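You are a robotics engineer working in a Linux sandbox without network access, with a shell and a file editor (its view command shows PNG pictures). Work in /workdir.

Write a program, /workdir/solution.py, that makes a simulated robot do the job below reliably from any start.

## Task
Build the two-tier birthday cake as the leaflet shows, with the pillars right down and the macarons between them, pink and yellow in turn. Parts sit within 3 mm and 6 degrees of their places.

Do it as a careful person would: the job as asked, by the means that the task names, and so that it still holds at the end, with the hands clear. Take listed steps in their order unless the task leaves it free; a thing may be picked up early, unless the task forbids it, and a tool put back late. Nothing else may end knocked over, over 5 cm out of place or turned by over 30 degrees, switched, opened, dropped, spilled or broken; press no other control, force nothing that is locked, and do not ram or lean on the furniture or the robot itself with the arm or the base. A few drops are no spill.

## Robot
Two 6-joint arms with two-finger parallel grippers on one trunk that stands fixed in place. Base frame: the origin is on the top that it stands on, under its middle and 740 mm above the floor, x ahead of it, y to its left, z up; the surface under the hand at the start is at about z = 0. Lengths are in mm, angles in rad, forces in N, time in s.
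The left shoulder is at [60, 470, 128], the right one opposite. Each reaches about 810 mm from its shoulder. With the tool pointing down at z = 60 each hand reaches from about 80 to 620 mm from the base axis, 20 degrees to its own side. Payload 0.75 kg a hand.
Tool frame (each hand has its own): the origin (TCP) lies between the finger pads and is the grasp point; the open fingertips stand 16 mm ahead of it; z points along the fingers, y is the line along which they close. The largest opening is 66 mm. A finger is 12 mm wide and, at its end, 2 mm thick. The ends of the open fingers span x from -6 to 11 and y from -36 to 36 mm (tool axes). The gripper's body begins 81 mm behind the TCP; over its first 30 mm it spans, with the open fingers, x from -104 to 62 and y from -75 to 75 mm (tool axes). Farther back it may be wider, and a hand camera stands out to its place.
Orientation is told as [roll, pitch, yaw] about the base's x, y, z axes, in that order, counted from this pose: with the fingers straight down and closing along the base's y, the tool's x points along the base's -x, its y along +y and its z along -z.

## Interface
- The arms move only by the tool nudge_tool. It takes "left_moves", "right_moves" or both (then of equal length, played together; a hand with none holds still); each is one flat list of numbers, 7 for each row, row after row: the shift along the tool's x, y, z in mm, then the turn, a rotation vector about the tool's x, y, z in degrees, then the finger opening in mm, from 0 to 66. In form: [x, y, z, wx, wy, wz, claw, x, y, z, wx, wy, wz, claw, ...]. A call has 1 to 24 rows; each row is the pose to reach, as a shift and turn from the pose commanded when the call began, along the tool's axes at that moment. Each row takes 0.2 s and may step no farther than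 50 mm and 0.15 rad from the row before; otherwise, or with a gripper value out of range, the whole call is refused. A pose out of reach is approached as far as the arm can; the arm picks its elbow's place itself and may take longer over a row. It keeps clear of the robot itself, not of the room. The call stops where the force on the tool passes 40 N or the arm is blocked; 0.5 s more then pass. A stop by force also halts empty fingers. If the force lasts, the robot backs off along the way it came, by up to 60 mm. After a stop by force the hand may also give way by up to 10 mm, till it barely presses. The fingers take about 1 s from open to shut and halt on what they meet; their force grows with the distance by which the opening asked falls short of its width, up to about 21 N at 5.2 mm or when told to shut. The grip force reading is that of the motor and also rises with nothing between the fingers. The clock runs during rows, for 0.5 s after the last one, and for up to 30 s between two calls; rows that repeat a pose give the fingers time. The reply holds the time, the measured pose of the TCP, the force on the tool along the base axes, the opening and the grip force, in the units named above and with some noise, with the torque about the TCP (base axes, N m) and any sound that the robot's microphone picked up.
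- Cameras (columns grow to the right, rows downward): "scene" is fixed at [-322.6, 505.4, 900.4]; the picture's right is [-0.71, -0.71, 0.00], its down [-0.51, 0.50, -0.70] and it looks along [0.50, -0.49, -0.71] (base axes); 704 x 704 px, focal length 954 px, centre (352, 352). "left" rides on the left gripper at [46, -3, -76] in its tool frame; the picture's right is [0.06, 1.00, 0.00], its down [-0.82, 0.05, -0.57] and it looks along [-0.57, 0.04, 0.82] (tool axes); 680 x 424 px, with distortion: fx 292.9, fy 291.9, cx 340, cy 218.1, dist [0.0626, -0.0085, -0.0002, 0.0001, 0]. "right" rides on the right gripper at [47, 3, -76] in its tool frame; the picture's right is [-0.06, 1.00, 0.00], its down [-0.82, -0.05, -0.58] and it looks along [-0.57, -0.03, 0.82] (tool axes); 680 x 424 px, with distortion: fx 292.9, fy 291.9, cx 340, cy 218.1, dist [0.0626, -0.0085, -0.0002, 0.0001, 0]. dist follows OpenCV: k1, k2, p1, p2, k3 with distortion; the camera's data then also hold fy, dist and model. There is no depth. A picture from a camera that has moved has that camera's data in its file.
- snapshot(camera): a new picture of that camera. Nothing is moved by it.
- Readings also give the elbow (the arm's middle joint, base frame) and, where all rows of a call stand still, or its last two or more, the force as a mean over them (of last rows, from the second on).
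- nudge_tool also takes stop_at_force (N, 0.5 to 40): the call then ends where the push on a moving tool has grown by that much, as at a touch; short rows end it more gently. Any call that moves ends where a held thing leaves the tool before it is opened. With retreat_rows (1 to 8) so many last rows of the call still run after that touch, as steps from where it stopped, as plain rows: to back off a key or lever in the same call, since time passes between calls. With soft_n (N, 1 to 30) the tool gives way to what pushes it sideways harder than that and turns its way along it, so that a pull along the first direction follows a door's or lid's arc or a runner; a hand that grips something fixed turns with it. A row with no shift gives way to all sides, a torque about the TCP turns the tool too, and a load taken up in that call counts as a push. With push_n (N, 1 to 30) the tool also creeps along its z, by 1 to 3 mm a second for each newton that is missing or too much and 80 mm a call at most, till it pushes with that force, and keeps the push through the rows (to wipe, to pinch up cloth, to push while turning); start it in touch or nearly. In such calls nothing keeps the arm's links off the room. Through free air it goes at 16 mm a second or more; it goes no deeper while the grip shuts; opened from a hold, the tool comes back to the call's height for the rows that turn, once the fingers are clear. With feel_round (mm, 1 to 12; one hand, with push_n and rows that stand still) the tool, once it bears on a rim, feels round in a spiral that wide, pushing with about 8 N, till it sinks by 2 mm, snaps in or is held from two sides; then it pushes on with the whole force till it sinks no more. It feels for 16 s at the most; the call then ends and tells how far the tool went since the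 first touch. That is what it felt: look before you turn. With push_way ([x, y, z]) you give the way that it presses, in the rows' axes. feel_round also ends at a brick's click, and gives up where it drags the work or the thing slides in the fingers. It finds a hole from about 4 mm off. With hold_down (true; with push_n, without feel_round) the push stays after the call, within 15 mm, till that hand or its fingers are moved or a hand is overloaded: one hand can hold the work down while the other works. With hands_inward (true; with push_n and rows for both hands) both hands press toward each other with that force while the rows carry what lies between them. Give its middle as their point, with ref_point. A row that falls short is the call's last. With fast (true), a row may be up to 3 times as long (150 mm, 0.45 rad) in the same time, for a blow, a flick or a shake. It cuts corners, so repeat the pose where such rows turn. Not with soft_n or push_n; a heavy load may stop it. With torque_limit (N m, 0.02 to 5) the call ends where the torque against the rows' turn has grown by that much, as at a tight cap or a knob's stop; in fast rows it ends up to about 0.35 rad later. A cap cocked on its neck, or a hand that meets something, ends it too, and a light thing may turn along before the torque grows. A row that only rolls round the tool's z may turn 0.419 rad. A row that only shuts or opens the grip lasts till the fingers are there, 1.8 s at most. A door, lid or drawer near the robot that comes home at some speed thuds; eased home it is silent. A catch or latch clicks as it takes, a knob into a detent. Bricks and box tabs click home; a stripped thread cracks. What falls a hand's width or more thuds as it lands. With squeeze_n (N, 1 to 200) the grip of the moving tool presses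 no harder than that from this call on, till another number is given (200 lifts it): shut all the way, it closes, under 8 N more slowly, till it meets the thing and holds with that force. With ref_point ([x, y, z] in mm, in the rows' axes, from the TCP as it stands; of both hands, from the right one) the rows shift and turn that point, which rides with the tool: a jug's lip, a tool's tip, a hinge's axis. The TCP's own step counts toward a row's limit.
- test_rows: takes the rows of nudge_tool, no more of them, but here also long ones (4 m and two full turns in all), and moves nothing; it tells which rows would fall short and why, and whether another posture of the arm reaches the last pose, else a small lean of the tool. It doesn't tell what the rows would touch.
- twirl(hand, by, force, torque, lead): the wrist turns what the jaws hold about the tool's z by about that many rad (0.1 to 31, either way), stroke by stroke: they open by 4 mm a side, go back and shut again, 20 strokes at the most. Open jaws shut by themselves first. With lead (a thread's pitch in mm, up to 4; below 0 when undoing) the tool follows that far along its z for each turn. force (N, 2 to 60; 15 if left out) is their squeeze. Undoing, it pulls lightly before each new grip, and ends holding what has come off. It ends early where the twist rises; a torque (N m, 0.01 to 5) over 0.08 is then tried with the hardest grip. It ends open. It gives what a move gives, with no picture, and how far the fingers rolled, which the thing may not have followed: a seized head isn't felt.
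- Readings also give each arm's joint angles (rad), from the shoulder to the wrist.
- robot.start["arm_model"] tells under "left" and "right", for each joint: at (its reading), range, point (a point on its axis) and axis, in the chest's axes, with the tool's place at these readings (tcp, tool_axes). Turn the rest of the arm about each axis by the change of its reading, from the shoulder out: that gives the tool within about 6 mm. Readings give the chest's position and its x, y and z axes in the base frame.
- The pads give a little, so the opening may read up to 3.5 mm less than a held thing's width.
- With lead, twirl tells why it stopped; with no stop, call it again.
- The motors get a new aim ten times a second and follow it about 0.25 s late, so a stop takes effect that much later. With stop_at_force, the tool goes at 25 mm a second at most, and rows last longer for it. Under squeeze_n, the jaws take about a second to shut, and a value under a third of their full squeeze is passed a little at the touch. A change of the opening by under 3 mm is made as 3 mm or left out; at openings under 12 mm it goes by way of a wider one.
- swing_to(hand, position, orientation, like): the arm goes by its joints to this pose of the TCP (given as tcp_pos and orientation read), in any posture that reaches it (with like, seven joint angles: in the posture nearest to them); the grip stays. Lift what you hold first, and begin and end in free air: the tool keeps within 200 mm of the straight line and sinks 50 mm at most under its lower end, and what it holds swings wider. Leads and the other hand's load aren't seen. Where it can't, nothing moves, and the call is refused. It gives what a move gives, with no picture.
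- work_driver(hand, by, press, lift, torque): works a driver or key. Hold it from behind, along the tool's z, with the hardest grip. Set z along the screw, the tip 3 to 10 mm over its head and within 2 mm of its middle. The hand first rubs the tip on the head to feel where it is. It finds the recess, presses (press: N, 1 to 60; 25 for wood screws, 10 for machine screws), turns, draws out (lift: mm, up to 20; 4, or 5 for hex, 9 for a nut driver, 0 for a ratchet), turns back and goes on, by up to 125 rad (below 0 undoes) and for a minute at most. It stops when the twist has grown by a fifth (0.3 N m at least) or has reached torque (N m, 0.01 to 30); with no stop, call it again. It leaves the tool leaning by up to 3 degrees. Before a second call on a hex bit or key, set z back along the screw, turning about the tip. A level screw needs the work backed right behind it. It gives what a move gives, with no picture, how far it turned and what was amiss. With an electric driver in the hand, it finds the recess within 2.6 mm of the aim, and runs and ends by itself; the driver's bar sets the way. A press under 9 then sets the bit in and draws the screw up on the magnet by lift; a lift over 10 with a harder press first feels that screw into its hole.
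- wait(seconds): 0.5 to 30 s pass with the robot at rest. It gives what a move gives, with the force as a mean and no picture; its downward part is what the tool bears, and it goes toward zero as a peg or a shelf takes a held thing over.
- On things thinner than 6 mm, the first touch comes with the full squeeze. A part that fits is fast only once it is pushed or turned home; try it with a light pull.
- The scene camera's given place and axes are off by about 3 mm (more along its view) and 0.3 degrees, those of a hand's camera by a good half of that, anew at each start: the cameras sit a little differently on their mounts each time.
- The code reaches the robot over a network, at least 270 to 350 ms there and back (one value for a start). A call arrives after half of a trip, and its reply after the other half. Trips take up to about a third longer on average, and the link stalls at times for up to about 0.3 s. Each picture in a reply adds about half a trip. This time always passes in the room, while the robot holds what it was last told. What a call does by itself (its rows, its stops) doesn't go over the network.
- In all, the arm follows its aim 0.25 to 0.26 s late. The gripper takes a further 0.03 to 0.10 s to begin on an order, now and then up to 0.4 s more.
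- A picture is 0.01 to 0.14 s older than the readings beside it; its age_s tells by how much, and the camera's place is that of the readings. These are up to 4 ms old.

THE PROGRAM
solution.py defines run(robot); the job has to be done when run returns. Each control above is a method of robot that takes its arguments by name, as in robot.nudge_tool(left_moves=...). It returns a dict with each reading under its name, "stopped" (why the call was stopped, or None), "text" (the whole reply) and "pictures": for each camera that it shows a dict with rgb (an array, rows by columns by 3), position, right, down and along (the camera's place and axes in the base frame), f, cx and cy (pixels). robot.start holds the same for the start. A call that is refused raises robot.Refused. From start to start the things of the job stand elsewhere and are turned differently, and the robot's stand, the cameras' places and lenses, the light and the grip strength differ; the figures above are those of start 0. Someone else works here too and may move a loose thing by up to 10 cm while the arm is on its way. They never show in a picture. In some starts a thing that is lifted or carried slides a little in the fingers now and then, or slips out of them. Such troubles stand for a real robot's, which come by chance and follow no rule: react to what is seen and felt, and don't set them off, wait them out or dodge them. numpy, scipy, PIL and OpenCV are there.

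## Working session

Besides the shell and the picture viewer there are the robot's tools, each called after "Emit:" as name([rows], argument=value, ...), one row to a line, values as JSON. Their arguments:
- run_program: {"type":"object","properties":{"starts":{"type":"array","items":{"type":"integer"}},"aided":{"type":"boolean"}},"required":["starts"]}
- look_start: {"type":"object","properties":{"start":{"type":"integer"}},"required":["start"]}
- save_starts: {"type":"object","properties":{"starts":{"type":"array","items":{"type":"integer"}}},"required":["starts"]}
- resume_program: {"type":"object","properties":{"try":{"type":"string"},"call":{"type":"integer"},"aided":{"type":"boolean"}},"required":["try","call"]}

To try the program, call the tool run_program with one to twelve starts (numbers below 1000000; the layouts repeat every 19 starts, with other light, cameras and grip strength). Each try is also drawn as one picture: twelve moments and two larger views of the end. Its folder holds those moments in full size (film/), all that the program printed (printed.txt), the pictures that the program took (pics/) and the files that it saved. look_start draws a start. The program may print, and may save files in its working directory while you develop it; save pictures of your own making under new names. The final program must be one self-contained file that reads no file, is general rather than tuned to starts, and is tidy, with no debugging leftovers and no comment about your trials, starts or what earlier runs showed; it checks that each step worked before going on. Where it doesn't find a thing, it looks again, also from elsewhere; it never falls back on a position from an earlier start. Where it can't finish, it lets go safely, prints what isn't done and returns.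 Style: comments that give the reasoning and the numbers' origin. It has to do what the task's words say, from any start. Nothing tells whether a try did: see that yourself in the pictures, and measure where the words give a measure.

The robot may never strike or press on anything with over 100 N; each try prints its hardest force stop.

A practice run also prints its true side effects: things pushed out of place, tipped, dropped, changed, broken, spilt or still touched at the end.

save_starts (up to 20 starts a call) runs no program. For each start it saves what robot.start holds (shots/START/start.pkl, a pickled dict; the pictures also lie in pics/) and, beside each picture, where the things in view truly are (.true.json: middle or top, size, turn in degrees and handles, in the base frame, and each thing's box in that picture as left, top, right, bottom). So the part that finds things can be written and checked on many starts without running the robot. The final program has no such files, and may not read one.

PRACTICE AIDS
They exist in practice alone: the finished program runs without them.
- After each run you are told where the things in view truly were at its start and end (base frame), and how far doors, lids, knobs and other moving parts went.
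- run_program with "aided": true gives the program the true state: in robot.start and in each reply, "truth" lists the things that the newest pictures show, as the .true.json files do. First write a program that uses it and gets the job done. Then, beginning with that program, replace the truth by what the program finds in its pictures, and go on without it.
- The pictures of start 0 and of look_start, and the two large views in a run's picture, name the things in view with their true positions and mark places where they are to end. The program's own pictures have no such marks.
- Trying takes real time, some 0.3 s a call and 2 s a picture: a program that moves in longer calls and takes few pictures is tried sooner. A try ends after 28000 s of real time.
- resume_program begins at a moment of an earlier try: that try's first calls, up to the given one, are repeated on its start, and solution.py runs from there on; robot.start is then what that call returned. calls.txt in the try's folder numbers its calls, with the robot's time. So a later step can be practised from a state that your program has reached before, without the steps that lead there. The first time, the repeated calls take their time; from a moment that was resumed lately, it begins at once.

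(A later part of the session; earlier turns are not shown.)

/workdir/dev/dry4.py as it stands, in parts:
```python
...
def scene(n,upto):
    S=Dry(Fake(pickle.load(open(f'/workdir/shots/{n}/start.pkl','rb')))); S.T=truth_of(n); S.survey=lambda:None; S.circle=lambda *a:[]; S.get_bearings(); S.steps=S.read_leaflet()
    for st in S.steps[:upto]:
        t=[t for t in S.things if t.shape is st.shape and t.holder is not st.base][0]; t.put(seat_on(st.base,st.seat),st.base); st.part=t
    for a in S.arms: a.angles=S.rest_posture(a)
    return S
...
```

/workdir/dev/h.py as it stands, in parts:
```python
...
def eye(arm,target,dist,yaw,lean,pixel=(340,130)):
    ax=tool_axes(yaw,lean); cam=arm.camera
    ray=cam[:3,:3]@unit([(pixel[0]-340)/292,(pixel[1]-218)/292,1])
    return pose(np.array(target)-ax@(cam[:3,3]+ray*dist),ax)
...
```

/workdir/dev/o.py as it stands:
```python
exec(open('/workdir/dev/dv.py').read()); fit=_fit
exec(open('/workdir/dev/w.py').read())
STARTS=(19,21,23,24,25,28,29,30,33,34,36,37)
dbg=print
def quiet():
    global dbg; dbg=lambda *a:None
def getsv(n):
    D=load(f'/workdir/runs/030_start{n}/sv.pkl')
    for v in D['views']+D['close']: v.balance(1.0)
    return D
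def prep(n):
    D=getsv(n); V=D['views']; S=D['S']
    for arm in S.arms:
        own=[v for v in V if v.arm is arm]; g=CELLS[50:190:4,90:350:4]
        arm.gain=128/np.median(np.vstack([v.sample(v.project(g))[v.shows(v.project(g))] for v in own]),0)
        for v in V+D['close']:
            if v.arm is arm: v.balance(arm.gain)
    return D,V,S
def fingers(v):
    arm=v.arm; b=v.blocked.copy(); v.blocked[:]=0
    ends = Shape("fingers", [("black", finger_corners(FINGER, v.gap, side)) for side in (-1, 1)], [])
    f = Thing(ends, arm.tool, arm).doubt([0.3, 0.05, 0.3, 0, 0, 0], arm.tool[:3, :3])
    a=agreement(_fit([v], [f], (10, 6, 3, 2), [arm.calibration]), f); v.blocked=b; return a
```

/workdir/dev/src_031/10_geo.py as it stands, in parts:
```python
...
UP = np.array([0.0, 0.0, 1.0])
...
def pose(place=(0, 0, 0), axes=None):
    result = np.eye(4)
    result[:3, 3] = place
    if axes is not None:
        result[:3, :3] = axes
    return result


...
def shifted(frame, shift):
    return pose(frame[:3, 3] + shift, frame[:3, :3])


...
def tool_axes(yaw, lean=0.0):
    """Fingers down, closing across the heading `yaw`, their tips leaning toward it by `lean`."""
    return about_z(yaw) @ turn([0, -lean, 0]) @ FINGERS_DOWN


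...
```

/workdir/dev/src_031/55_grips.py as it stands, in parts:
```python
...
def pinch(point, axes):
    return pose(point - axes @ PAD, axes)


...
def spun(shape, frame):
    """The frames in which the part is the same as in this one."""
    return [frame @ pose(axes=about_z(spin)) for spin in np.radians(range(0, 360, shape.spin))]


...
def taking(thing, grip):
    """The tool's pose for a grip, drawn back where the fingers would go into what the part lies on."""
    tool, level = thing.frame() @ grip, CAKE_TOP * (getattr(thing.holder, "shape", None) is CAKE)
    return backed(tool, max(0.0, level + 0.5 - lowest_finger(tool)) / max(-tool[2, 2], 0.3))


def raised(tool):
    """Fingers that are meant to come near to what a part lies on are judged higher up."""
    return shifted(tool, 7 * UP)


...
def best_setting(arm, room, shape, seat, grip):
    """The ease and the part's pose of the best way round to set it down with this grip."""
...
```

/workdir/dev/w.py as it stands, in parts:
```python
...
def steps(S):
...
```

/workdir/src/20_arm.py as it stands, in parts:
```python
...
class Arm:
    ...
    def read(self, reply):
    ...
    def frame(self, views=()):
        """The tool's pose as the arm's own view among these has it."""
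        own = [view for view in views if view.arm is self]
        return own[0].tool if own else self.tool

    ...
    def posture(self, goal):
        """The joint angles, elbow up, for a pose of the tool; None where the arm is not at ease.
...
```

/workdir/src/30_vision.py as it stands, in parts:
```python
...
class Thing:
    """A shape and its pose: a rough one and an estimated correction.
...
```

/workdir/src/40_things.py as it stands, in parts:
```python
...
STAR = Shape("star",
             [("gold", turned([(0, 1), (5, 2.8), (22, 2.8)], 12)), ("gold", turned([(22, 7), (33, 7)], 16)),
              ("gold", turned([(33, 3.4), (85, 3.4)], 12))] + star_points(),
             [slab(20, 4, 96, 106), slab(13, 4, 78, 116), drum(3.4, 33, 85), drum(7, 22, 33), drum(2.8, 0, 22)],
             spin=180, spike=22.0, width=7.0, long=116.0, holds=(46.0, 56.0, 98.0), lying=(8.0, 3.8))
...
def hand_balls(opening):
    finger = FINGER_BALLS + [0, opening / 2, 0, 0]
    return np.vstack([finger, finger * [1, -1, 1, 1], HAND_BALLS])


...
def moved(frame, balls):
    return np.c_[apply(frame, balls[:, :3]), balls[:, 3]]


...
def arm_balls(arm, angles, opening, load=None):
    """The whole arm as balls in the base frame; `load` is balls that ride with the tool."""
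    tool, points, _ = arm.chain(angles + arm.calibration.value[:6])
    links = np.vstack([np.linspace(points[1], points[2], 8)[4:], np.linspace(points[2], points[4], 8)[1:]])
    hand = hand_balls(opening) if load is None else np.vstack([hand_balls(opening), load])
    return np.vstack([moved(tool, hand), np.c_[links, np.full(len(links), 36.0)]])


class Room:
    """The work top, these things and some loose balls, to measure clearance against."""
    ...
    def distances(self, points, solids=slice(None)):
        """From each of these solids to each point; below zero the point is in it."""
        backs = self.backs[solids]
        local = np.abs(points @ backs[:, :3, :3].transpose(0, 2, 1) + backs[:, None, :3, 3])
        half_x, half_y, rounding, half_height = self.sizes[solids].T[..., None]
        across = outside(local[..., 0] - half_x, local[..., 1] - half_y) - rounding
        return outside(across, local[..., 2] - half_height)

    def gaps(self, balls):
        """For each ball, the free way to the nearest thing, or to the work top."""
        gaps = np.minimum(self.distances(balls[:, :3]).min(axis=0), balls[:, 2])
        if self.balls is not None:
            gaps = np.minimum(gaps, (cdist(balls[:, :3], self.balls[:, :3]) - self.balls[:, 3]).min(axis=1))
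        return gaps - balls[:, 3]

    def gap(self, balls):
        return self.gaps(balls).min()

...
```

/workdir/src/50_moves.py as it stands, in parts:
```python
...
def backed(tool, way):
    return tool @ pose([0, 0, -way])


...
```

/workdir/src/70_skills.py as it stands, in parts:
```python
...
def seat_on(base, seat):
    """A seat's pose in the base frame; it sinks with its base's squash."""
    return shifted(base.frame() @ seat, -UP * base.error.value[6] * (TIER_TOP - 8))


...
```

```bash
cd /workdir; cat src/80_job.py dev/h.py dev/full.py dev/res.py dev/dry.py dev/dry4.py
```

```text
# ------------------------------------------------------------------------------------------------
# The job
# ------------------------------------------------------------------------------------------------

SETBACKS = 14
# A part may be 3 mm and 6 degrees off. At first only two thirds of that is let pass, since the
# measuring errs too; a part that has been set more than once has to pass with more.
LEEWAYS = (0.66, 0.66, 0.8, 0.9, 1.0)


class Step:
    """One part of the leaflet's steps: what goes where on which cake."""

    def __init__(self, shape, base, place, spin=0.0):
        self.shape, self.base, self.seat = shape, base, pose(place - UP * shape.spike, about_z(spin))
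        self.part, self.tries = None, 0

    @property
    def done(self):
        if self.part is None or self.part.holder is not self.base:
            return False
        sideways, rise, angle = mismatch(self.part, self.part.frame(), seat_on(self.base, self.seat))
        leeway = LEEWAYS[min(self.tries, len(LEEWAYS) - 1)]
        # A part in a hole, or on the pillars, can only be right or far off; a macaron can lie anywhere.
        if self.shape.spike:
            return max(sideways, rise) < 5 and angle < 6 * max(leeway, self.shape is not STAR)
        return sideways < 3 * leeway and rise < 5 and angle < 6


class Builder(Handler):
    def __init__(self, robot):
        super().__init__(robot)
        self.steps, self.step = [], None
        self.setbacks = []       # the step at which each of them came

    def read_leaflet(self):
        """Pillars, macarons, top tier, star, candles. Of like parts the far ones go first, while the way is free."""
        def far_first(places, arm):
            return sorted(places, key=lambda place: -length(apply(self.cake.frame(), place) - arm.shoulder))

        steps = [Step(PILLAR, self.cake, hole) for hole in far_first(PILLAR_HOLES, self.left)]
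        for place in far_first(ring(MACARON_RING, CAKE_TOP, 4), self.right):
            steps.append(Step(MACARONS["pink" if abs(place[1]) > 1 else "yellow"], self.cake, place))
        steps.append(Step(TIER, self.cake, UP * (CAKE_TOP - PILLAR.spike + PILLAR.long + TIER.spike)))
        steps.append(Step(STAR, self.tier, STAR_HOLE, np.pi / 2))
        return steps + [Step(CANDLE, self.tier, CANDLE_HOLES[k]) for k in (0, 3, 1, 2)]

    def next_step(self):
        """The first that is not done. What is under the top tier is out of reach once that is on."""
        if any(arm.held for arm in self.arms):
            return self.step
        steps = [step for step in self.steps if step.base is self.tier or self.tier.holder is not self.cake]
        return next((step for step in steps if not step.done and step.tries <= len(LEEWAYS)), None)

    def do(self, step):
        seat = seat_on(step.base, step.seat)
        arm = next((arm for arm in self.arms if arm.held), None)
        if arm is None:
            placed = [other.part for other in self.steps if other.done]
            parts = [thing for thing in self.things if thing.shape is step.shape and thing not in placed]
            if not parts or step.base not in self.things:
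                raise Trouble(f"a {step.shape.name} or its place is not to be seen")
            if step.shape is TIER:
                arm = self.pick_tier(seat)
            else:
                # A part that is on the cake but not in its place would be in the way.
                thing, arm, tool = self.choose_pick([part for part in parts if part.holder is step.base] or parts, seat)
                dbg('PICK', thing.shape.name, arm.side, apply(inverse(thing.frame()) @ tool, PAD), 'lean %.0f' % np.degrees(np.arccos(-(inverse(thing.frame()) @ tool)[2, 2])), 'call', self.robot.n, self.robot.t)
                self.pick(arm, thing, tool)
        if step.shape is not TIER and best_setting(arm, self.room(), step.shape, seat, inverse(arm.held.local)) is NONE:
            arm = self.hand_over(arm, seat)
        for other in self.steps:
            other.part = arm.held if other is step else None if other.part is arm.held else other.part
        self.set_down(arm, step.base, step.seat)
        step.tries += 1

    def inspect(self, base):
        parts = [step.part for step in self.steps if step.base is base]
        top = base.place + UP * (CAKE_TOP + 60 if base is self.cake else TIER_TOP + 100)
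        self.check_seats(self.circle(top, ((-0.8, 0.6), (0.8, 0.6)), (190, 240, 290)), base, [part for part in parts if part])

    def work(self):
        """Does the steps in their order, with a look at all that is done before the top tier and at the end."""
        inspected = False
        while True:
            self.step = step = self.next_step()
            dbg('=== STEP', step and self.steps.index(step), 'call', self.robot.n, 't', self.robot.t, keep(self))
            if not inspected and (step is None or step.shape is TIER and self.tier.holder is None):
                self.inspect(self.tier if step is None else self.cake)
                inspected = True
            elif step is None:
                return
            else:
                self.do(step)
                inspected = False

    def recover(self):
        """After a setback: feels what the hands still hold, and looks at everything anew."""
        self.take(self.robot.wait(seconds=0.5))
        for arm in self.arms:
            if arm.held and arm.read_gap < LEAST_GAP * arm.held.shape.width:
                self.things.remove(arm.held)
                arm.held.put(NOWHERE)
                arm.held = None
        for arm in self.arms:
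            if arm.held and self.setbacks.count(self.step) > 2:
                self.lay_aside(arm)
            if not arm.held:
                self.rest(arm)
                arm.opening = WIDE_OPEN
        self.take_stock(self.survey())

    def build(self):
        while len(self.setbacks) < SETBACKS:
            try:
                if self.steps:
                    self.recover()
                else:
                    for arm in self.arms:
                        self.anchor(arm)
                    for arm in self.arms:
                        self.rest(arm)
                    self.get_bearings()
                    self.steps = self.read_leaflet()
                return self.work()
            except (Trouble, self.robot.Refused) as trouble:
                print(f"Setback: {trouble}")
                dbg('!!! SETBACK', trouble, 'call', self.robot.n, 't', self.robot.t)
                self.setbacks.append(self.step)

    def leave(self):
        """Lets go of what is still held, takes the hands away and tells what is not done."""
        for arm in self.arms:
            try:
                if arm.held:
                    self.lay_aside(arm)
                self.rest(arm)
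            except (Trouble, self.robot.Refused) as trouble:
                print(f"The {arm.side} hand is not clear: {trouble}")
        undone = [step.shape.name for step in self.steps if not step.done] if self.steps else ["everything"]
        print("Not done: " + ", ".join(undone) if undone else "The cake is built.")


def run(robot):
    builder = Builder(robot)
    builder.build()
    builder.leave()
# ---- dev harness ----
import pickle, time, traceback, os
PICS={}
np.set_printoptions(suppress=True,linewidth=220,precision=2)
def dbg(*a):
    with open('dbg.txt','a') as f: print(*a,file=f)
class Spy:
    """wraps robot: keeps all replies and truth"""
    def __init__(s,r): s.r=r; s.start=r.start; s.Refused=r.Refused; s.truth={}; s.log=[]; s.t=0; s.note(r.start); s.n=0
    def note(s,o):
        names={t['name'] for t in o.get('truth',[])}
        for n in names: s.truth[n]=[t for t in o['truth'] if t['name']==n]
        s.t=o.get('time_s',s.t)
    def near(s,thing):
        nm={'pillar':'white cake pillar','candle':'red candle','star':'gold star topper','top tier':'small white cake'}.get(thing.shape.name,thing.shape.name)
        T=s.truth.get(nm)
        if not T: return ''
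        c=apply(thing.frame(),[0,0,getattr(thing.shape,'long',38 if nm[0]=='s' else 21)/2]); t=min(T,key=lambda t:length(np.array(t['centre'])-c))
        return 'TRUE %s tilt %s yaw %s est-true %s'%(t['centre'],t['tilt'],t['yaw'],np.round(c-t['centre'],1))
    def __getattr__(s,n):
        f=getattr(s.r,n)
        def g(**k):
            o=f(**k); s.note(o); s.n+=1; s.last=o
            if n=='snapshot':
                rgb=o['pictures'][k['camera']]['rgb']; nm='p%04d.png'%s.n; cv2.imwrite(nm,rgb[...,::-1],[16,1]); PICS[id(rgb)]=(nm,rgb)
                while len(PICS)>40: PICS.pop(next(iter(PICS)))
            return o
        return g
def eye(arm,target,dist,yaw,lean,pixel=(340,130)):
    ax=tool_axes(yaw,lean); cam=arm.camera
    ray=cam[:3,:3]@unit([(pixel[0]-340)/292,(pixel[1]-218)/292,1])
    return pose(np.array(target)-ax@(cam[:3,3]+ray*dist),ax)
def rep(B,arm,goal,tag):
    T=arm.tool
    dbg('%-10s %s t%.1f miss'%(tag,arm.side[0],B.robot.t),T[:3,3]-goal[:3,3],np.degrees(turn_of(T[:3,:3]@goal[:3,:3].T)),'dq',(arm.angles-arm.solve(goal,arm.angles))*1e3,'q',arm.angles,'F',arm.force,'gap',arm.gap)
def table_gain(view):
    px=view.raw[:130].reshape(-1,3).astype(float)
    return px
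def dump(obj,name):
    class P(pickle.Pickler):
        def persistent_id(s,o):
            if isinstance(o,type) and globals().get(o.__name__) is o and o.__module__==Unknown.__module__: return o.__name__
            if isinstance(o,Spy): return 'None'
            if isinstance(o,np.ndarray) and id(o) in PICS: return 'pic:'+PICS[id(o)][0]
            if isinstance(o,np.ndarray) and o.dtype==np.float32 and o.ndim==3 and o.shape[0]==424: return 'None'
            if isinstance(o,np.ndarray) and o.dtype==np.uint8 and o.shape==(424,680): return ('mask',cv2.imencode('.png',o)[1].tobytes())
            if isinstance(o,Shape) and SHAPES.get(o.name) is o: return 'shape:'+o.name
            if type(o).__name__=='Robot': return 'None'
    with open(name,'wb') as f: P(f).dump(obj)
def load(name):
    class U(pickle.Unpickler):
        def persistent_load(s,n):
            if isinstance(n,tuple): return cv2.imdecode(np.frombuffer(n[1],np.uint8),0)
            if n.startswith('pic:'): return cv2.imread(os.path.dirname(name)+'/'+n[4:])[...,::-1].copy()
            return SHAPES[n[6:]] if n.startswith("shape:") else globals().get(n)
    with open(name,'rb') as f: return U(f).load()

SHAPES={s.name:s for s in [*globals().values(),*MACARONS.values()] if isinstance(s,Shape)}
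LOG=[]
_fit=fit
_measure=Scene.measure
def _logged(S,views,things,*a,**k):
    ta=_measure(S,views,things,*a,**k)
    try:
        ims=[]; room=Room(list(dict.fromkeys(S.things+things)))
        for v in views if SAVE_FITS else []:
            im=np.clip(v.rgb,0,255).astype(np.uint8)[...,::-1].copy(); im=cv2.resize(im,None,fx=1.5,fy=1.5,interpolation=cv2.INTER_CUBIC)
            for t in things:
                fr=t.drawn(views); pts,nr,num=outline(v,t.pieces,fr)
                if len(pts): ok=room.in_sight(v.camera[:3,3],apply(fr,pts),t); pts,nr,num=pts[ok],nr[ok],num[ok]
                if not len(pts): continue
                px=v.project(apply(fr,pts)); e,g=seek_edges(v,px,nr,np.array([t.pieces[n][0] for n in num]),2)
                for p,q,ok in zip(px,e,g): cv2.circle(im,tuple(int(u) for u in np.round((p+.5)*1.5-.5)),1,(0,255,0) if ok and np.linalg.norm(p-q)<1.3 else (0,0,255),-1)
            cs,_=cv2.findContours(cv2.resize(v.blocked,im.shape[1::-1],interpolation=cv2.INTER_NEAREST),cv2.RETR_LIST,cv2.CHAIN_APPROX_SIMPLE); cv2.drawContours(im,cs,-1,(255,255,0),1)
            ims.append(im)
        if ims:
            LOG.append(0); cv2.imwrite('fit%03d.jpg'%len(LOG),np.hstack(ims),[1,80]); dbg('      fit%03d'%len(LOG),' '.join('%s %.2f'%(t.shape.name,agreement(ta,t)) for t in things))
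    except Exception: dbg(traceback.format_exc())
    return ta
Scene.measure=_logged
SAVE_FITS=True
T0=time.time()
def keep(S):
    dump(S,'st%03d.pkl'%S.robot.n); return 'real %.0f cpu %.0f'%(time.time()-T0,time.process_time())

RECS=[]
def record(S,views,things):
    RECS.append(0); nm='rec%03d.pkl'%len(RECS); dump((S,views,things,dict(S.robot.truth)),nm); return nm
def run(robot):
    R=Spy(robot); S=Builder(R)
    try: S.build(); S.leave()
    except Exception: dbg(traceback.format_exc()); print(traceback.format_exc()[-500:])
    dbg('END call',R.n,'t',R.t,keep(S))
def run(robot):
    R=Spy(robot); path,mode=open('/workdir/dev/resume.txt').read().split()[:2]; S=load(path); S.robot=R; S.take(robot.start) if 'left_tcp_pos' in robot.start else None
    try:
        if mode=='work':
            try: S.work()
            except Trouble as t: dbg('!!! SETBACK',t); S.setbacks.append(S.step); S.build()
        else: S.build()
        S.leave()
    except Exception: dbg(traceback.format_exc()); print(traceback.format_exc()[-500:])
    dbg('END call',R.n,'t',R.t,keep(S))
"""kinematic dry run with perfect perception"""
exec(open('/workdir/dev/o.py').read())
VERB=os.environ.get('V')
NOTES=[]
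def dbg(*a):
    s=' '.join(str(x) for x in a)
    if VERB: print(s)
    if any(k in s for k in ('NO HELPER','SETBACK','HAND OVER','no travel','LOW')): NOTES.append(CUR[0]+s.strip()[:60])
    if s.startswith('=== STEP'): CUR[0]='%s:'%a[1]
    if s.startswith('PICK'): PICKS.append(a[1][:2]+a[2][0].upper()+(str(a[4])[5:] if a[1]!='tier' else '') if a[0]=='PICK' else 'tier'+a[1][0].upper())
CUR=['']; PICKS=[]
def keep(S): return ''
def record(*a): return ''
def agreement(*a): return 0.9
class Fake:
    n=0; t=0
    class Refused(Exception): pass
    def __init__(s,start): s.start=start
    def wait(s,**k): return None
    def near(s,t): return ''
def truth_of(n):
    T={}
    for c in ('scene','left','right'):
        J=json.load(open(f'/workdir/shots/{n}/pics/000_{c}.true.json')); J=J if isinstance(J,list) else J['things']
        for t in J:
            if not any(length(np.array(u['centre'])-t['centre'])<3 for u in T.get(t['name'],[])): T.setdefault(t['name'],[]).append(t)
    for m in STARTS:
        if m%19==n and any(len(T.get(k,[]))<c for k,c in (('gold star topper',1),('cake leaflet',1),('pink macaron',2),('yellow macaron',2))):
            for k,v in getsv(m)['truth'].items():
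                if len(v)>len(T.get(k,[])): T[k]=v
    T['n']=n
    return T
LEAF={0:(461,-138),2:(571,-26),4:(532,8),5:(451,-53),6:(535,27),9:(542,150),10:(550,-40),11:(502,-91),14:(387,34),15:(519,0),17:(569,32),18:(408,103)}
class Dry(Builder):
    worst=99; rows=0; elbow=0
    def take(s,r): return r
    def check_seats(s,*a): pass
    def anchor(s,arm): arm.way=np.zeros(6); arm.command=arm.angles+arm.lead(arm.angles,arm.way)
    def follow(s,arm,legs,**o):
        qs=np.vstack([arm.paced(*l) for l in legs]); s.rows+=len(qs)+4; s.robot.n+=1; s.robot.t=round(s.rows*.2)
        arm.gap=max(arm.opening,arm.held.shape.width+1 if arm.held else 0)
        room=s.room([t for t in s.things if t is s.target or (t is s.riser and s.target is s.tier)],balls=coarse(s.balls(s.other(arm))) if not s.meeting else None)
        for q in qs:
            g=room.gap(arm_balls(arm,q,arm.gap))
            if arm is s.left: s.elbow=max(s.elbow,arm.chain(q)[1][2][1])
            if g<s.worst: s.worst=g; s.where=CUR[0]+sys._getframe(2).f_code.co_name
        arm.angles=qs[-1]; return True
    target=None; meeting=False; where=''
    def grip(s,arm,opening,rows=1,**o):
        arm.opening=opening; arm.gap=max(opening,s.target.shape.width+1 if opening==0 else 0); arm.read_gap=s.target.shape.width*.9; s.rows+=9
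    def look(s,arm):
        s.rows+=2
        class V: pass
        v=V(); v.arm=arm; v.tool=arm.tool; return v
    def measure(s,*a,**k): return None
    def gauge(s,arm,eyes,others=()):
        s.rows+=2*len(eyes); return None
    def pick(s,arm,thing,tool): s.target=thing; return super().pick(arm,thing,tool)
    def pick_tier(s,seat): s.target=s.tier; return super().pick_tier(seat)
    def hand_over(s,*a):
        s.meeting=True
        try: return super().hand_over(*a)
        finally: s.meeting=False
    def take_stock(s,views): pass
    def get_bearings(s):
        s.survey(); T=s.T
        fr=lambda t,z=0,per=2*np.pi: pose([*t['centre'][:2],z],about_z(wrap(np.radians(t['yaw']),per)))
        s.cake.put(fr(T['large blue cake'][0],0,np.pi/2)); s.tier.put(fr(T['small white cake'][0],50,np.pi/2)); s.riser.put(fr(T['small white cake'][0]))
        used=set()
        for t in s.stock:
            if t.shape in BLOCKS:
                rods=T['white cake pillar' if t.shape is PILLAR_BLOCK else 'red candle']; P=np.array([r['centre'][:2] for r in rods],float)
                d=P[cdist(P,P).argmax()//len(P)]-P[cdist(P,P).argmax()%len(P)]
                t.put(pose([*P.mean(0),0],about_z(bearing(d))))
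            elif t.shape is LEAFLET:
                u=T.get('cake leaflet',[{'centre':s.cake.place+[260,0,0],'yaw':-90}])[0]; A=about_z(np.radians(u['yaw']+90)); t.put(pose(np.r_[u['centre'][:2],0]-A[:,0]*90,A))
                if s.T['n'] in LEAF: t.put(pose([*LEAF[s.T['n']],0],A))
            elif t.shape is STAR:
                u=T['gold star topper'][0]; A=about_z(np.radians(u['yaw']))@turn([np.radians(92),0,0]); t.put(pose(np.array(u['centre'])-A[:,2]*58,A))
            elif t.shape in MACARONS.values():
                L=[u for u in T.get(t.shape.name,[]) if id(u) not in used] or [{'centre':[150,-330,0],'yaw':0}]; used.add(id(L[0])); t.put(fr(L[0]))
        s.things+=s.stock+[s.riser]
        slants = (0, 0.8), (-1.2, 0.6), (1.2, 0.6), (0, 0.3), (0.6, 0.5), (-0.6, 1.0)
        k=len(s.circle(s.cake.place + UP * (CAKE_TOP + 5), slants, (230, 280)))
        if k<12: NOTES.append('circle%d'%k)
SETBACKS=3
if __name__=='__main__':
  for n in [int(a) for a in sys.argv[1:]] or range(19):
    t0=time.time(); NOTES.clear(); PICKS.clear(); CUR[0]=''
    S=Dry(Fake(pickle.load(open(f'/workdir/shots/{n}/start.pkl','rb')))); S.T=truth_of(n)
    import io,contextlib
    with contextlib.redirect_stdout(sys.stdout if VERB else io.StringIO()): S.build(); S.leave()
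    print(n,'done',sum(s.done for s in S.steps),'t',S.robot.t,'cpu %.0f'%(time.time()-t0),'gap %.1f'%S.worst,S.where,'elbow %.0f'%S.elbow,' '.join(PICKS),NOTES,flush=True)
__name__='x'; exec(open('/workdir/dev/dry.py').read())
def scene(n,upto):
    S=Dry(Fake(pickle.load(open(f'/workdir/shots/{n}/start.pkl','rb')))); S.T=truth_of(n); S.survey=lambda:None; S.circle=lambda *a:[]; S.get_bearings(); S.steps=S.read_leaflet()
    for st in S.steps[:upto]:
        t=[t for t in S.things if t.shape is st.shape and t.holder is not st.base][0]; t.put(seat_on(st.base,st.seat),st.base); st.part=t
    for a in S.arms: a.angles=S.rest_posture(a)
    return S
def gname(g):
    p=apply(g,PAD); sp=abs(g[1,1])<.5
    return 'h%.0f%s%.0f'%(p[2],'s' if sp else 'l',np.degrees(np.arctan2(-g[2,0],-g[2,2])))
if len(sys.argv)>2:
  k=int(sys.argv[1])
  for n in [int(a) for a in sys.argv[2:]]:
    S=scene(n,k); st=S.steps[k]; seat=seat_on(st.base,st.seat); things=[t for t in S.things if t.shape is st.shape and t.holder is not st.base]
    print('==',n,'seat',seat[:3,3],'thing',things[0].place,things[0].frame()[:3,2])
    for arm in S.arms:
        f=lambda L:' '.join('%s:%.0f'%x for x in L if x[1]>-99)
        print(arm.side[0],'set ',f([(gname(g),best_setting(arm,S.room(things),st.shape,seat,g)[0]) for g in grips_of(st.shape)]))
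        print(arm.side[0],'pick',f([(gname(g),max(best_pick(arm,S.room([t]),t,g)[0] for t in things)) for g in grips_of(st.shape)]))
```

View /workdir/start0/pics/000_scene.png

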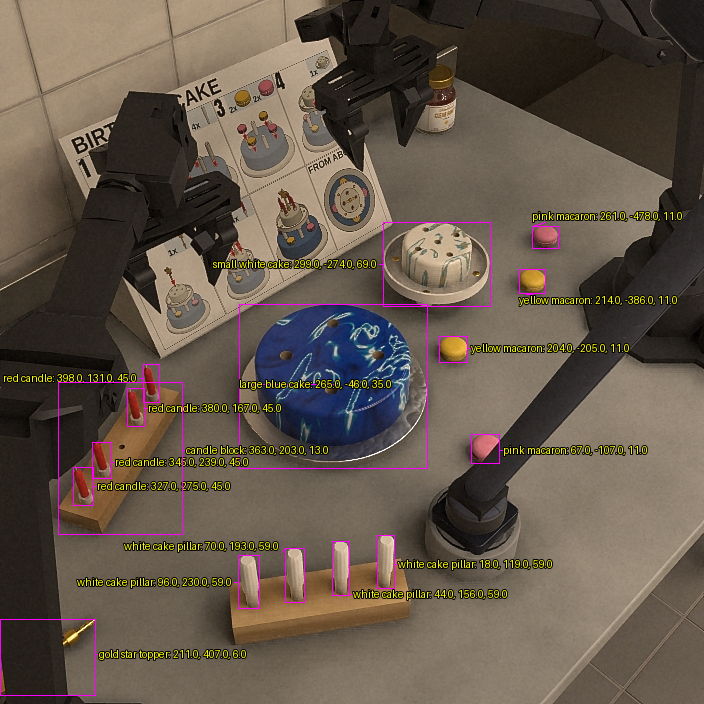

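```bash
cd /workdir; (python3 dev/dry.py 0 1 2 3 4 5 6 7 8 > /tmp/d1.txt 2>&1 &) ; python3 dev/dry.py 9 10 11 12 13 14 15 16 17 18 > /tmp/d2.txt 2>&1; sleep 5; cat /tmp/d1.txt /tmp/d2.txt
```

```text
0 done 14 t 727 cpu 16 gap -6.0 9:close_in elbow 553 piL30 piL30 piL30 piL30 piR0 yeR0 yeR0 piR0 tierR stL75 caL45 caR45 caL45 caL30 []
1 done 7 t 442 cpu 18 gap 3.0 7:pick elbow 556 piL30 piL30 piL30 piL30 piR42 yeR30 yeR0 piR15 ['7:!!! SETBACK the right arm has no free way call 127 t 397', '7:(no travel) the right arm has no free way', '7:(no travel) the right arm has no free way', '7:(no travel) the right arm has no free way', '7:(no travel) the right arm has no free way', '7:(no travel) the right arm has no free way', '7:!!! SETBACK the right arm has no free way call 133 t 421', '7:(no travel) the right arm has no free way', '7:(no travel) the right arm has no free way', '7:(no travel) the right arm has no free way', '7:(no travel) the right arm has no free way', '7:(no travel) the right arm has no free way', '7:!!! SETBACK the right arm has no free way call 139 t 442']
2 done 9 t 554 cpu 12 gap 2.2 1:pick elbow 554 piL45 piL30 piL30 piL30 piR0 yeR0 yeR15 piR0 tierR ['6:NO HELPER', '7:NO HELPER', '9:!!! SETBACK neither hand can bring a star to its place call ', '9:!!! SETBACK neither hand can bring a star to its place call ', '9:!!! SETBACK neither hand can bring a star to its place call ']
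3 done 14 t 735 cpu 17 gap -0.7 9:close_in elbow 553 piL30 piL30 piL30 piL30 piL15 yeR30 yeR0 piR0 tierR stL75 caL45 caL75 caL45 caL30 []
4 done 14 t 715 cpu 17 gap -0.5 9:close_in elbow 536 piL30 piL30 piL30 piL30 piL15 yeR30 yeR15 piR0 tierR stL75 caL58 caL75 caL45 caL30 ['11:NO HELPER']
5 done 14 t 763 cpu 21 gap -0.4 9:close_in elbow 536 piL30 piL30 piL30 piL30 piL30 yeR0 yeR15 piR0 tierR stL60 caL30 caL15 caL45 caL30 []
6 done 14 t 711 cpu 17 gap -0.3 9:close_in elbow 536 piL30 piL30 piL30 piL30 piL15 yeR30 yeR0 piR0 tierR stL75 caL58 caL75 caL45 caL30 []
7 done 14 t 723 cpu 21 gap -0.5 9:close_in elbow 548 piL30 piL30 piL30 piL30 piL15 yeL30 yeR0 piR0 tierR stL75 caL30 caL58 caL45 caL30 ['11:NO HELPER']
8 done 14 t 721 cpu 18 gap -0.4 9:close_in elbow 544 piL30 piL30 piL30 piL30 piL15 yeR30 yeR0 piR20 tierR stL75 caL45 caL75 caL45 caL30 []
9 done 14 t 768 cpu 20 gap -1.2 11:set_down elbow 548 piL30 piL30 piL30 piL30 piL0 yeR30 yeR15 piR0 tierR stL75 caL45 caL15 caL45 caL30 ['0:!!! SETBACK the left arm has no free way call 34 t 106', '0:(no travel) the left arm has no free way']
10 done 9 t 563 cpu 12 gap 3.3 4:close_in elbow 554 piL30 piL30 piL30 piL30 piL15 yeR0 yeR0 piR0 tierR ['9:!!! SETBACK neither hand can bring a star to its place call ', '9:!!! SETBACK neither hand can bring a star to its place call ', '9:!!! SETBACK neither hand can bring a star to its place call ']
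11 done 14 t 722 cpu 17 gap -0.1 9:close_in elbow 536 piL30 piL30 piL30 piL30 piR42 yeR30 yeR0 piR0 tierR stL75 caL45 caL75 caL45 caL30 ['11:NO HELPER']
12 done 14 t 719 cpu 16 gap -0.3 9:close_in elbow 546 piL30 piL30 piL30 piL30 piR42 yeR0 yeR0 piR0 tierR stL75 caL58 caR45 caL45 caL30 []
13 done 14 t 708 cpu 18 gap -0.4 9:close_in elbow 536 piL30 piL30 piL30 piL30 piL30 yeR0 yeR0 piR30 tierR stL75 caL45 caL75 caL45 caL30 []
14 done 9 t 582 cpu 14 gap 3.7 4:close_in elbow 554 piL30 piL30 piL30 piL30 piR0 yeR0 yeR15 piR0 tierR ['6:NO HELPER', '7:NO HELPER', '9:!!! SETBACK neither hand can bring a star to its place call ', '9:!!! SETBACK neither hand can bring a star to its place call ', '9:!!! SETBACK neither hand can bring a star to its place call ']
15 done 9 t 565 cpu 14 gap 1.9 1:pick elbow 554 piL30 piL30 piL30 piL30 piR42 yeR0 yeR0 piR0 tierR ['6:NO HELPER', '7:NO HELPER', '9:!!! SETBACK neither hand can bring a star to its place call ', '9:!!! SETBACK neither hand can bring a star to its place call ', '9:!!! SETBACK neither hand can bring a star to its place call ']
16 done 14 t 719 cpu 19 gap -0.8 11:set_down elbow 547 piL30 piL30 piL30 piL30 piL15 yeR0 yeR0 piR0 tierR stL60 caL45 caL15 caL45 caL30 []
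17 done 14 t 715 cpu 19 gap -0.1 9:close_in elbow 536 piL30 piL30 piL30 piL30 piR42 yeR42 yeR30 piR0 tierR stL75 caL45 caL58 caL45 caL30 ['11:NO HELPER']
18 done 9 t 568 cpu 14 gap 2.0 2:pick elbow 554 piL30 piL30 piL30 piL30 piR0 yeR0 yeR0 piR0 tierR ['7:NO HELPER', '9:!!! SETBACK neither hand can bring a star to its place call ', '9:!!! SETBACK neither hand can bring a star to its place call ', '9:!!! SETBACK neither hand can bring a star to its place call ']
```

```bash
cd /workdir; cat > dev/dry6.py <<'E'
import sys
A=sys.argv[1:]; sys.argv=sys.argv[:1]
exec(open('/workdir/dev/dry4.py').read())
def why(arm,room,stations):
    out=[]
    for tool,op in stations:
        q=arm.posture(tool)
        if q is None: out.append('X'); continue
        b=arm_balls(arm,q,op); g=room.gaps(b); k=g.argmin(); d=room.distances(b[k:k+1,:3])[:,0]
        out.append('%.0f%s'%(g[k],'' if g[k]>9 else (room.owners[d.argmin()].shape.name[:4] if d.min()<b[k,2] else 'top')))
    return '/'.join(out)
for n in [int(a) for a in A]:
    S=scene(n,9); st=S.steps[9]; seat=seat_on(st.base,st.seat); t=[t for t in S.things if t.shape is STAR][0]
    print('==',n,'seat',seat[:3,3],'thing',t.place,t.frame()[:3,2])
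    room=S.room([t]); own=Room([Thing(STAR,pose(1000*UP))])
    for h in (46,56,64):
        for lean in (58,67,75,82,90,105,-75,-90):
            g=pinch(UP*h,tool_axes(np.pi/2,np.radians(lean)))
            og=own.gap(moved(shifted(g,1000*UP),hand_balls(11)))
            s='h%d l%4d own %.1f'%(h,lean,og)
            for arm in S.arms:
              for fr in spun(STAR,np.eye(4)):
                tool=taking(t,fr@g)
                if tool[2,2]<-.6: s+='  %s pick %s'%(arm.side[0],why(arm,room,[(raised(tool),25),(backed(tool,45),25),(backed(tool,100),25)]))
              s+=' set %.0f'%best_setting(arm,room,STAR,seat,g)[0]
            print(s)
E
python3 dev/dry6.py 2 10 14 15 18 0
```

```text
== 2 seat [292. -92. 146.] thing [454.52 -24.95   8.02] [ 0.63 -0.78 -0.03]
h46 l  58 own 2.1  l pick X/X/X set -inf  r pick X/X/X set 9
h46 l  67 own 2.1  l pick X/X/X set 9  r pick X/X/X set 9
h46 l  75 own 2.1  l pick X/X/X set 8  r pick X/X/X set 8
h46 l  82 own 2.1  l pick X/X/X set 2  r pick X/X/X set 2
h46 l  90 own 2.2  l pick X/X/X set -inf  r pick X/X/X set -inf
h46 l 105 own 0.9  l pick X/X/X set -inf  r pick X/X/X set -inf
h46 l -75 own 2.1  l pick X/X/X set 9  r pick X/X/X set 9
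h46 l -90 own 2.2  l pick X/X/X set -inf  r pick X/X/X set -inf
h56 l  58 own 2.1  l pick X/X/X set -inf  r pick X/X/X set 9
h56 l  67 own 2.1  l pick X/X/X set 9  r pick X/X/X set 9
h56 l  75 own 2.1  l pick X/X/X set 9  r pick X/X/X set 9
h56 l  82 own 2.1  l pick X/X/X set 9  r pick X/X/X set 9
h56 l  90 own 2.2  l pick X/X/X set 4  r pick X/X/X set 4
h56 l 105 own 2.1  l pick X/X/X set -inf  r pick X/X/X set -inf
h56 l -75 own 2.1  l pick X/X/X set 9  r pick X/X/X set 9
h56 l -90 own 2.2  l pick X/X/X set 6  r pick X/X/X set 6
h64 l  58 own -1.2  l pick X/X/X set -inf  r pick X/X/X set 9
h64 l  67 own -0.7  l pick X/X/X set 9  r pick X/X/X set 9
h64 l  75 own 1.1  l pick X/X/X set 9  r pick X/X/X set 9
h64 l  82 own 2.1  l pick X/X/X set 9  r pick X/X/X set 9
h64 l  90 own 2.2  l pick X/X/X set 9  r pick X/X/X set 9
h64 l 105 own 2.1  l pick X/X/X set -inf  r pick X/X/X set -inf
h64 l -75 own 1.6  l pick X/X/X set 9  r pick X/X/X set 9
h64 l -90 own 2.2  l pick X/X/X set 9  r pick X/X/X set 9
== 10 seat [319. -40. 146.] thing [360.05 254.59   8.02] [-0.83  0.56 -0.03]
h46 l  58 own 2.1  l pick X/X/X set 9  r pick X/X/X set 9
h46 l  67 own 2.1  l pick X/X/X set 9  r pick X/X/X set 9
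h46 l  75 own 2.1  l pick X/X/X set 8  r pick X/X/X set 8
h46 l  82 own 2.1  l pick X/X/X set 2  r pick X/X/X set 2
h46 l  90 own 2.2  l pick X/X/X set -inf  r pick X/X/X set -inf
h46 l 105 own 0.9  l pick X/X/X set -inf  r pick X/X/X set -inf
h46 l -75 own 2.1  l pick 7top/43/72 set 9  r pick X/X/X set 9
h46 l -90 own 2.2  l pick 7top/45/78 set -inf  r pick X/X/X set -inf
h56 l  58 own 2.1  l pick X/X/X set 9  r pick X/X/X set 9
h56 l  67 own 2.1  l pick X/X/X set 9  r pick X/X/X set 9
h56 l  75 own 2.1  l pick X/X/X set 9  r pick X/X/X set 9
h56 l  82 own 2.1  l pick X/X/X set 9  r pick X/X/X set 9
h56 l  90 own 2.2  l pick X/X/X set 4  r pick X/X/X set 4
h56 l 105 own 2.1  l pick X/X/X set -inf  r pick X/X/X set -inf
h56 l -75 own 2.1  l pick 7top/43/66 set 9  r pick X/X/X set 9
h56 l -90 own 2.2  l pick 7top/45/87 set 6  r pick X/X/X set 6
h64 l  58 own -1.2  l pick X/X/X set 9  r pick X/X/X set 9
h64 l  67 own -0.7  l pick X/X/X set 9  r pick X/X/X set 9
h64 l  75 own 1.1  l pick X/X/X set 9  r pick X/X/X set 9
h64 l  82 own 2.1  l pick X/X/X set 9  r pick X/X/X set 9
h64 l  90 own 2.2  l pick X/X/X set 9  r pick X/X/X set 9
h64 l 105 own 2.1  l pick X/X/X set -inf  r pick X/X/X set -inf
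h64 l -75 own 1.6  l pick 7top/43/60 set 9  r pick X/X/X set 9
h64 l -90 own 2.2  l pick 7top/45/91 set 9  r pick X/X/X set 9
== 14 seat [203. -37. 146.] thing [377.69 310.68   8.02] [-0.62 -0.79 -0.03]
h46 l  58 own 2.1  l pick -31cand/-6cand/28 set -inf  r pick X/X/X set -inf
h46 l  67 own 2.1  l pick -22cand/8cand/44 set -inf  r pick X/X/X set -inf
h46 l  75 own 2.1  l pick -9cand/23/49 set -inf  r pick X/X/X set -inf
h46 l  82 own 2.1  l pick 4cand/29/56 set -inf  r pick X/X/X set -inf
h46 l  90 own 2.2  l pick 7top/38/65 set -inf  r pick X/X/X set -inf
h46 l 105 own 0.9  l pick 7top/44/65 set -inf  r pick X/X/X set -inf
h46 l -75 own 2.1  l pick 7top/23/49 set -inf  r pick X/X/X set -inf
h46 l -90 own 2.2  l pick 7top/36/66 set -inf  r pick X/X/X set -inf
h56 l  58 own 2.1  l pick -26cand/2cand/22 set -inf  r pick X/X/X set -inf
h56 l  67 own 2.1  l pick -25cand/11/42 set -inf  r pick X/X/X set -inf
h56 l  75 own 2.1  l pick -8cand/23/47 set -inf  r pick X/X/X set -inf
h56 l  82 own 2.1  l pick 4cand/25/52 set -inf  r pick X/X/X set -inf
h56 l  90 own 2.2  l pick 7top/32/60 set -inf  r pick X/X/X set -inf
h56 l 105 own 2.1  l pick 7top/44/66 set -inf  r pick X/X/X set -inf
h56 l -75 own 2.1  l pick 3cand/23/47 set -inf  r pick X/X/X set -inf
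h56 l -90 own 2.2  l pick 7top/31/60 set -inf  r pick X/X/X set -inf
h64 l  58 own -1.2  l pick -19cand/9/18 set 1  r pick X/X/X set 2
h64 l  67 own -0.7  l pick -23cand/14/36 set -inf  r pick X/X/X set -inf
h64 l  75 own 1.1  l pick -9cand/24/47 set -inf  r pick X/X/X set -inf
h64 l  82 own 2.1  l pick 4cand/25/50 set -inf  r pick X/X/X set -inf
h64 l  90 own 2.2  l pick 7top/29/56 set -inf  r pick X/X/X set -inf
h64 l 105 own 2.1  l pick 7top/44/67 set -inf  r pick X/X/X set -inf
h64 l -75 own 1.6  l pick 2cand/24/47 set -inf  r pick X/X/X set -inf
h64 l -90 own 2.2  l pick 7top/28/56 set -inf  r pick X/X/X set -inf
== 15 seat [254. -12. 146.] thing [281.99 374.01   8.02] [-0.71  0.71 -0.03]
h46 l  58 own 2.1  l pick X/X/9 set 9  r pick X/X/X set 9
h46 l  67 own 2.1  l pick X/8fixt/27 set 9  r pick X/X/X set 9
h46 l  75 own 2.1  l pick -9fixt/27/45 set 8  r pick X/X/X set 8
h46 l  82 own 2.1  l pick 4fixt/41/63 set -inf  r pick X/X/X set -inf
h46 l  90 own 2.2  l pick 7top/45/67 set -inf  r pick X/X/X set -inf
h46 l 105 own 0.9  l pick 7top/44/88 set -inf  r pick X/X/X set -inf
h46 l -75 own 2.1  l pick 7top/27/50 set 5  r pick X/X/X set 7
h46 l -90 own 2.2  l pick 7top/45/67 set -inf  r pick X/X/X set -inf
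h56 l  58 own 2.1  l pick X/X/2fixt set 9  r pick X/X/X set 9
h56 l  67 own 2.1  l pick X/8fixt/20 set 9  r pick X/X/X set 9
h56 l  75 own 2.1  l pick -9fixt/21/38 set 9  r pick X/X/X set 9
h56 l  82 own 2.1  l pick 4fixt/32/56 set -inf  r pick X/X/X set 1
h56 l  90 own 2.2  l pick 7top/45/66 set -inf  r pick X/X/X set -inf
h56 l 105 own 2.1  l pick 7top/44/85 set -inf  r pick X/X/X set -inf
h56 l -75 own 2.1  l pick 7top/18/44 set 7  r pick X/X/X set 9
h56 l -90 own 2.2  l pick 7top/42/66 set -inf  r pick X/X/X set -inf
h64 l  58 own -1.2  l pick X/X/-4fixt set 9  r pick X/X/X set 9
h64 l  67 own -0.7  l pick X/X/14 set 9  r pick X/X/X set 9
h64 l  75 own 1.1  l pick -9fixt/14/32 set 9  r pick X/X/X set 9
h64 l  82 own 2.1  l pick 4fixt/25/50 set -inf  r pick X/X/X set 2
h64 l  90 own 2.2  l pick 7top/38/64 set -inf  r pick X/X/X set -inf
h64 l 105 own 2.1  l pick 7top/44/82 set -inf  r pick X/X/X set -inf
h64 l -75 own 1.6  l pick 6fixt/11/39 set 9  r pick X/X/X set 9
h64 l -90 own 2.2  l pick 7top/36/64 set -inf  r pick X/X/X set -inf
== 18 seat [189. -10. 146.] thing [145.18 282.79   8.02] [-0.88  0.47 -0.03]
h46 l  58 own 2.1  l pick X/-10fixt/11 set -inf  r pick X/X/X set -inf
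h46 l  67 own 2.1  l pick X/-15fixt/-31fixt set -inf  r pick X/X/X set -inf
h46 l  75 own 2.1  l pick -8fixt/-29fixt/-59fixt set -inf  r pick X/X/X set -inf
h46 l  82 own 2.1  l pick 5fixt/-21fixt/-56fixt set -inf  r pick X/X/X set -inf
h46 l  90 own 2.2  l pick 7top/4fixt/-28fixt set -inf  r pick X/X/X set -inf
h46 l 105 own 0.9  l pick 7top/42/47 set -inf  r pick X/X/X set -inf
h46 l -75 own 2.1  l pick 2fixt/-29fixt/-60fixt set -inf  r pick X/X/X set -inf
h46 l -90 own 2.2  l pick 7top/10/-21fixt set -inf  r pick X/X/X set -inf
h56 l  58 own 2.1  l pick X/-13fixt/9 set -inf  r pick X/X/X set -inf
h56 l  67 own 2.1  l pick X/-11fixt/-21fixt set -inf  r pick X/X/X set -inf
h56 l  75 own 2.1  l pick -8fixt/-30fixt/-56fixt set -inf  r pick X/X/X set -inf
h56 l  82 own 2.1  l pick 4fixt/-27fixt/-60fixt set -inf  r pick X/X/X set -inf
h56 l  90 own 2.2  l pick 7top/-5fixt/-36fixt set -inf  r pick X/X/X set -inf
h56 l 105 own 2.1  l pick 7top/35/38 set -inf  r pick X/X/X set -inf
h56 l -75 own 2.1  l pick -0fixt/-31fixt/-59fixt set -inf  r pick X/X/X set -inf
h56 l -90 own 2.2  l pick 7top/2fixt/-30fixt set -inf  r pick X/X/X set -inf
h64 l  58 own -1.2  l pick X/-13fixt/7fixt set -inf  r pick X/X/X set -inf
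h64 l  67 own -0.7  l pick X/-6fixt/-13fixt set -inf  r pick X/X/X set -inf
h64 l  75 own 1.1  l pick -8fixt/-30fixt/-52fixt set -inf  r pick X/X/X set -inf
h64 l  82 own 2.1  l pick -0fixt/-31fixt/-62fixt set -inf  r pick X/X/X set -inf
h64 l  90 own 2.2  l pick 6fixt/-11fixt/-42fixt set -inf  r pick X/X/X set -inf
h64 l 105 own 2.1  l pick 7top/29/31 set -inf  r pick X/X/X set -inf
h64 l -75 own 1.6  l pick -5fixt/-32fixt/-56fixt set -inf  r pick X/X/X set -inf
h64 l -90 own 2.2  l pick 4fixt/-5fixt/-36fixt set -inf  r pick X/X/X set -inf
== 0 seat [265. -46. 146.] thing [208.98 349.07   8.02] [ 0.03  1.   -0.03]
h46 l  58 own 2.1  l pick -13fixt/2fixt/-29fixt set 9  r pick X/X/X set 9
h46 l  67 own 2.1  l pick -4fixt/9fixt/-4fixt set 9  r pick X/X/X set 9
h46 l  75 own 2.1  l pick 1fixt/12/22 set 8  r pick X/X/X set 8
h46 l  82 own 2.1  l pick 5fixt/16/43 set 2  r pick X/X/X set 2
h46 l  90 own 2.2  l pick 7fixt/22/48 set -inf  r pick X/X/X set -inf
h46 l 105 own 0.9  l pick 7top/33/44 set -inf  r pick X/X/X set -inf
h46 l -75 own 2.1  l pick 2fixt/11/38 set 9  r pick X/X/X set 9
h46 l -90 own 2.2  l pick 7top/21/45 set -inf  r pick X/X/X set -inf
h56 l  58 own 2.1  l pick -13fixt/-8fixt/-39fixt set 9  r pick X/X/X set 9
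h56 l  67 own 2.1  l pick -4fixt/9fixt/-14fixt set 9  r pick X/X/X set 9
h56 l  75 own 2.1  l pick 1fixt/11/12 set 9  r pick X/X/X set 9
h56 l  82 own 2.1  l pick 5fixt/15/37 set 7  r pick X/X/X set 9
h56 l  90 own 2.2  l pick 7fixt/19/45 set -inf  r pick X/X/X set 4
h56 l 105 own 2.1  l pick 7top/28/41 set -inf  r pick X/X/X set -inf
h56 l -75 own 2.1  l pick 2fixt/10/37 set 9  r pick X/X/X set 9
h56 l -90 own 2.2  l pick 7fixt/18/45 set -inf  r pick X/X/X set 7
h64 l  58 own -1.2  l pick -13fixt/-16fixt/-47fixt set 9  r pick X/X/X set 9
h64 l  67 own -0.7  l pick -4fixt/1fixt/-22fixt set 9  r pick X/X/X set 9
h64 l  75 own 1.1  l pick 1fixt/11/4fixt set 9  r pick X/X/X set 9
h64 l  82 own 2.1  l pick 5fixt/14/29 set 9  r pick X/X/X set 9
h64 l  90 own 2.2  l pick 7fixt/17/43 set -inf  r pick X/X/X set 9
h64 l 105 own 2.1  l pick 7top/26/40 set -inf  r pick X/X/X set -inf
h64 l -75 own 1.6  l pick 2fixt/10/36 set 9  r pick X/X/X set 9
h64 l -90 own 2.2  l pick 7fixt/17/43 set -inf  r pick X/X/X set 8
```

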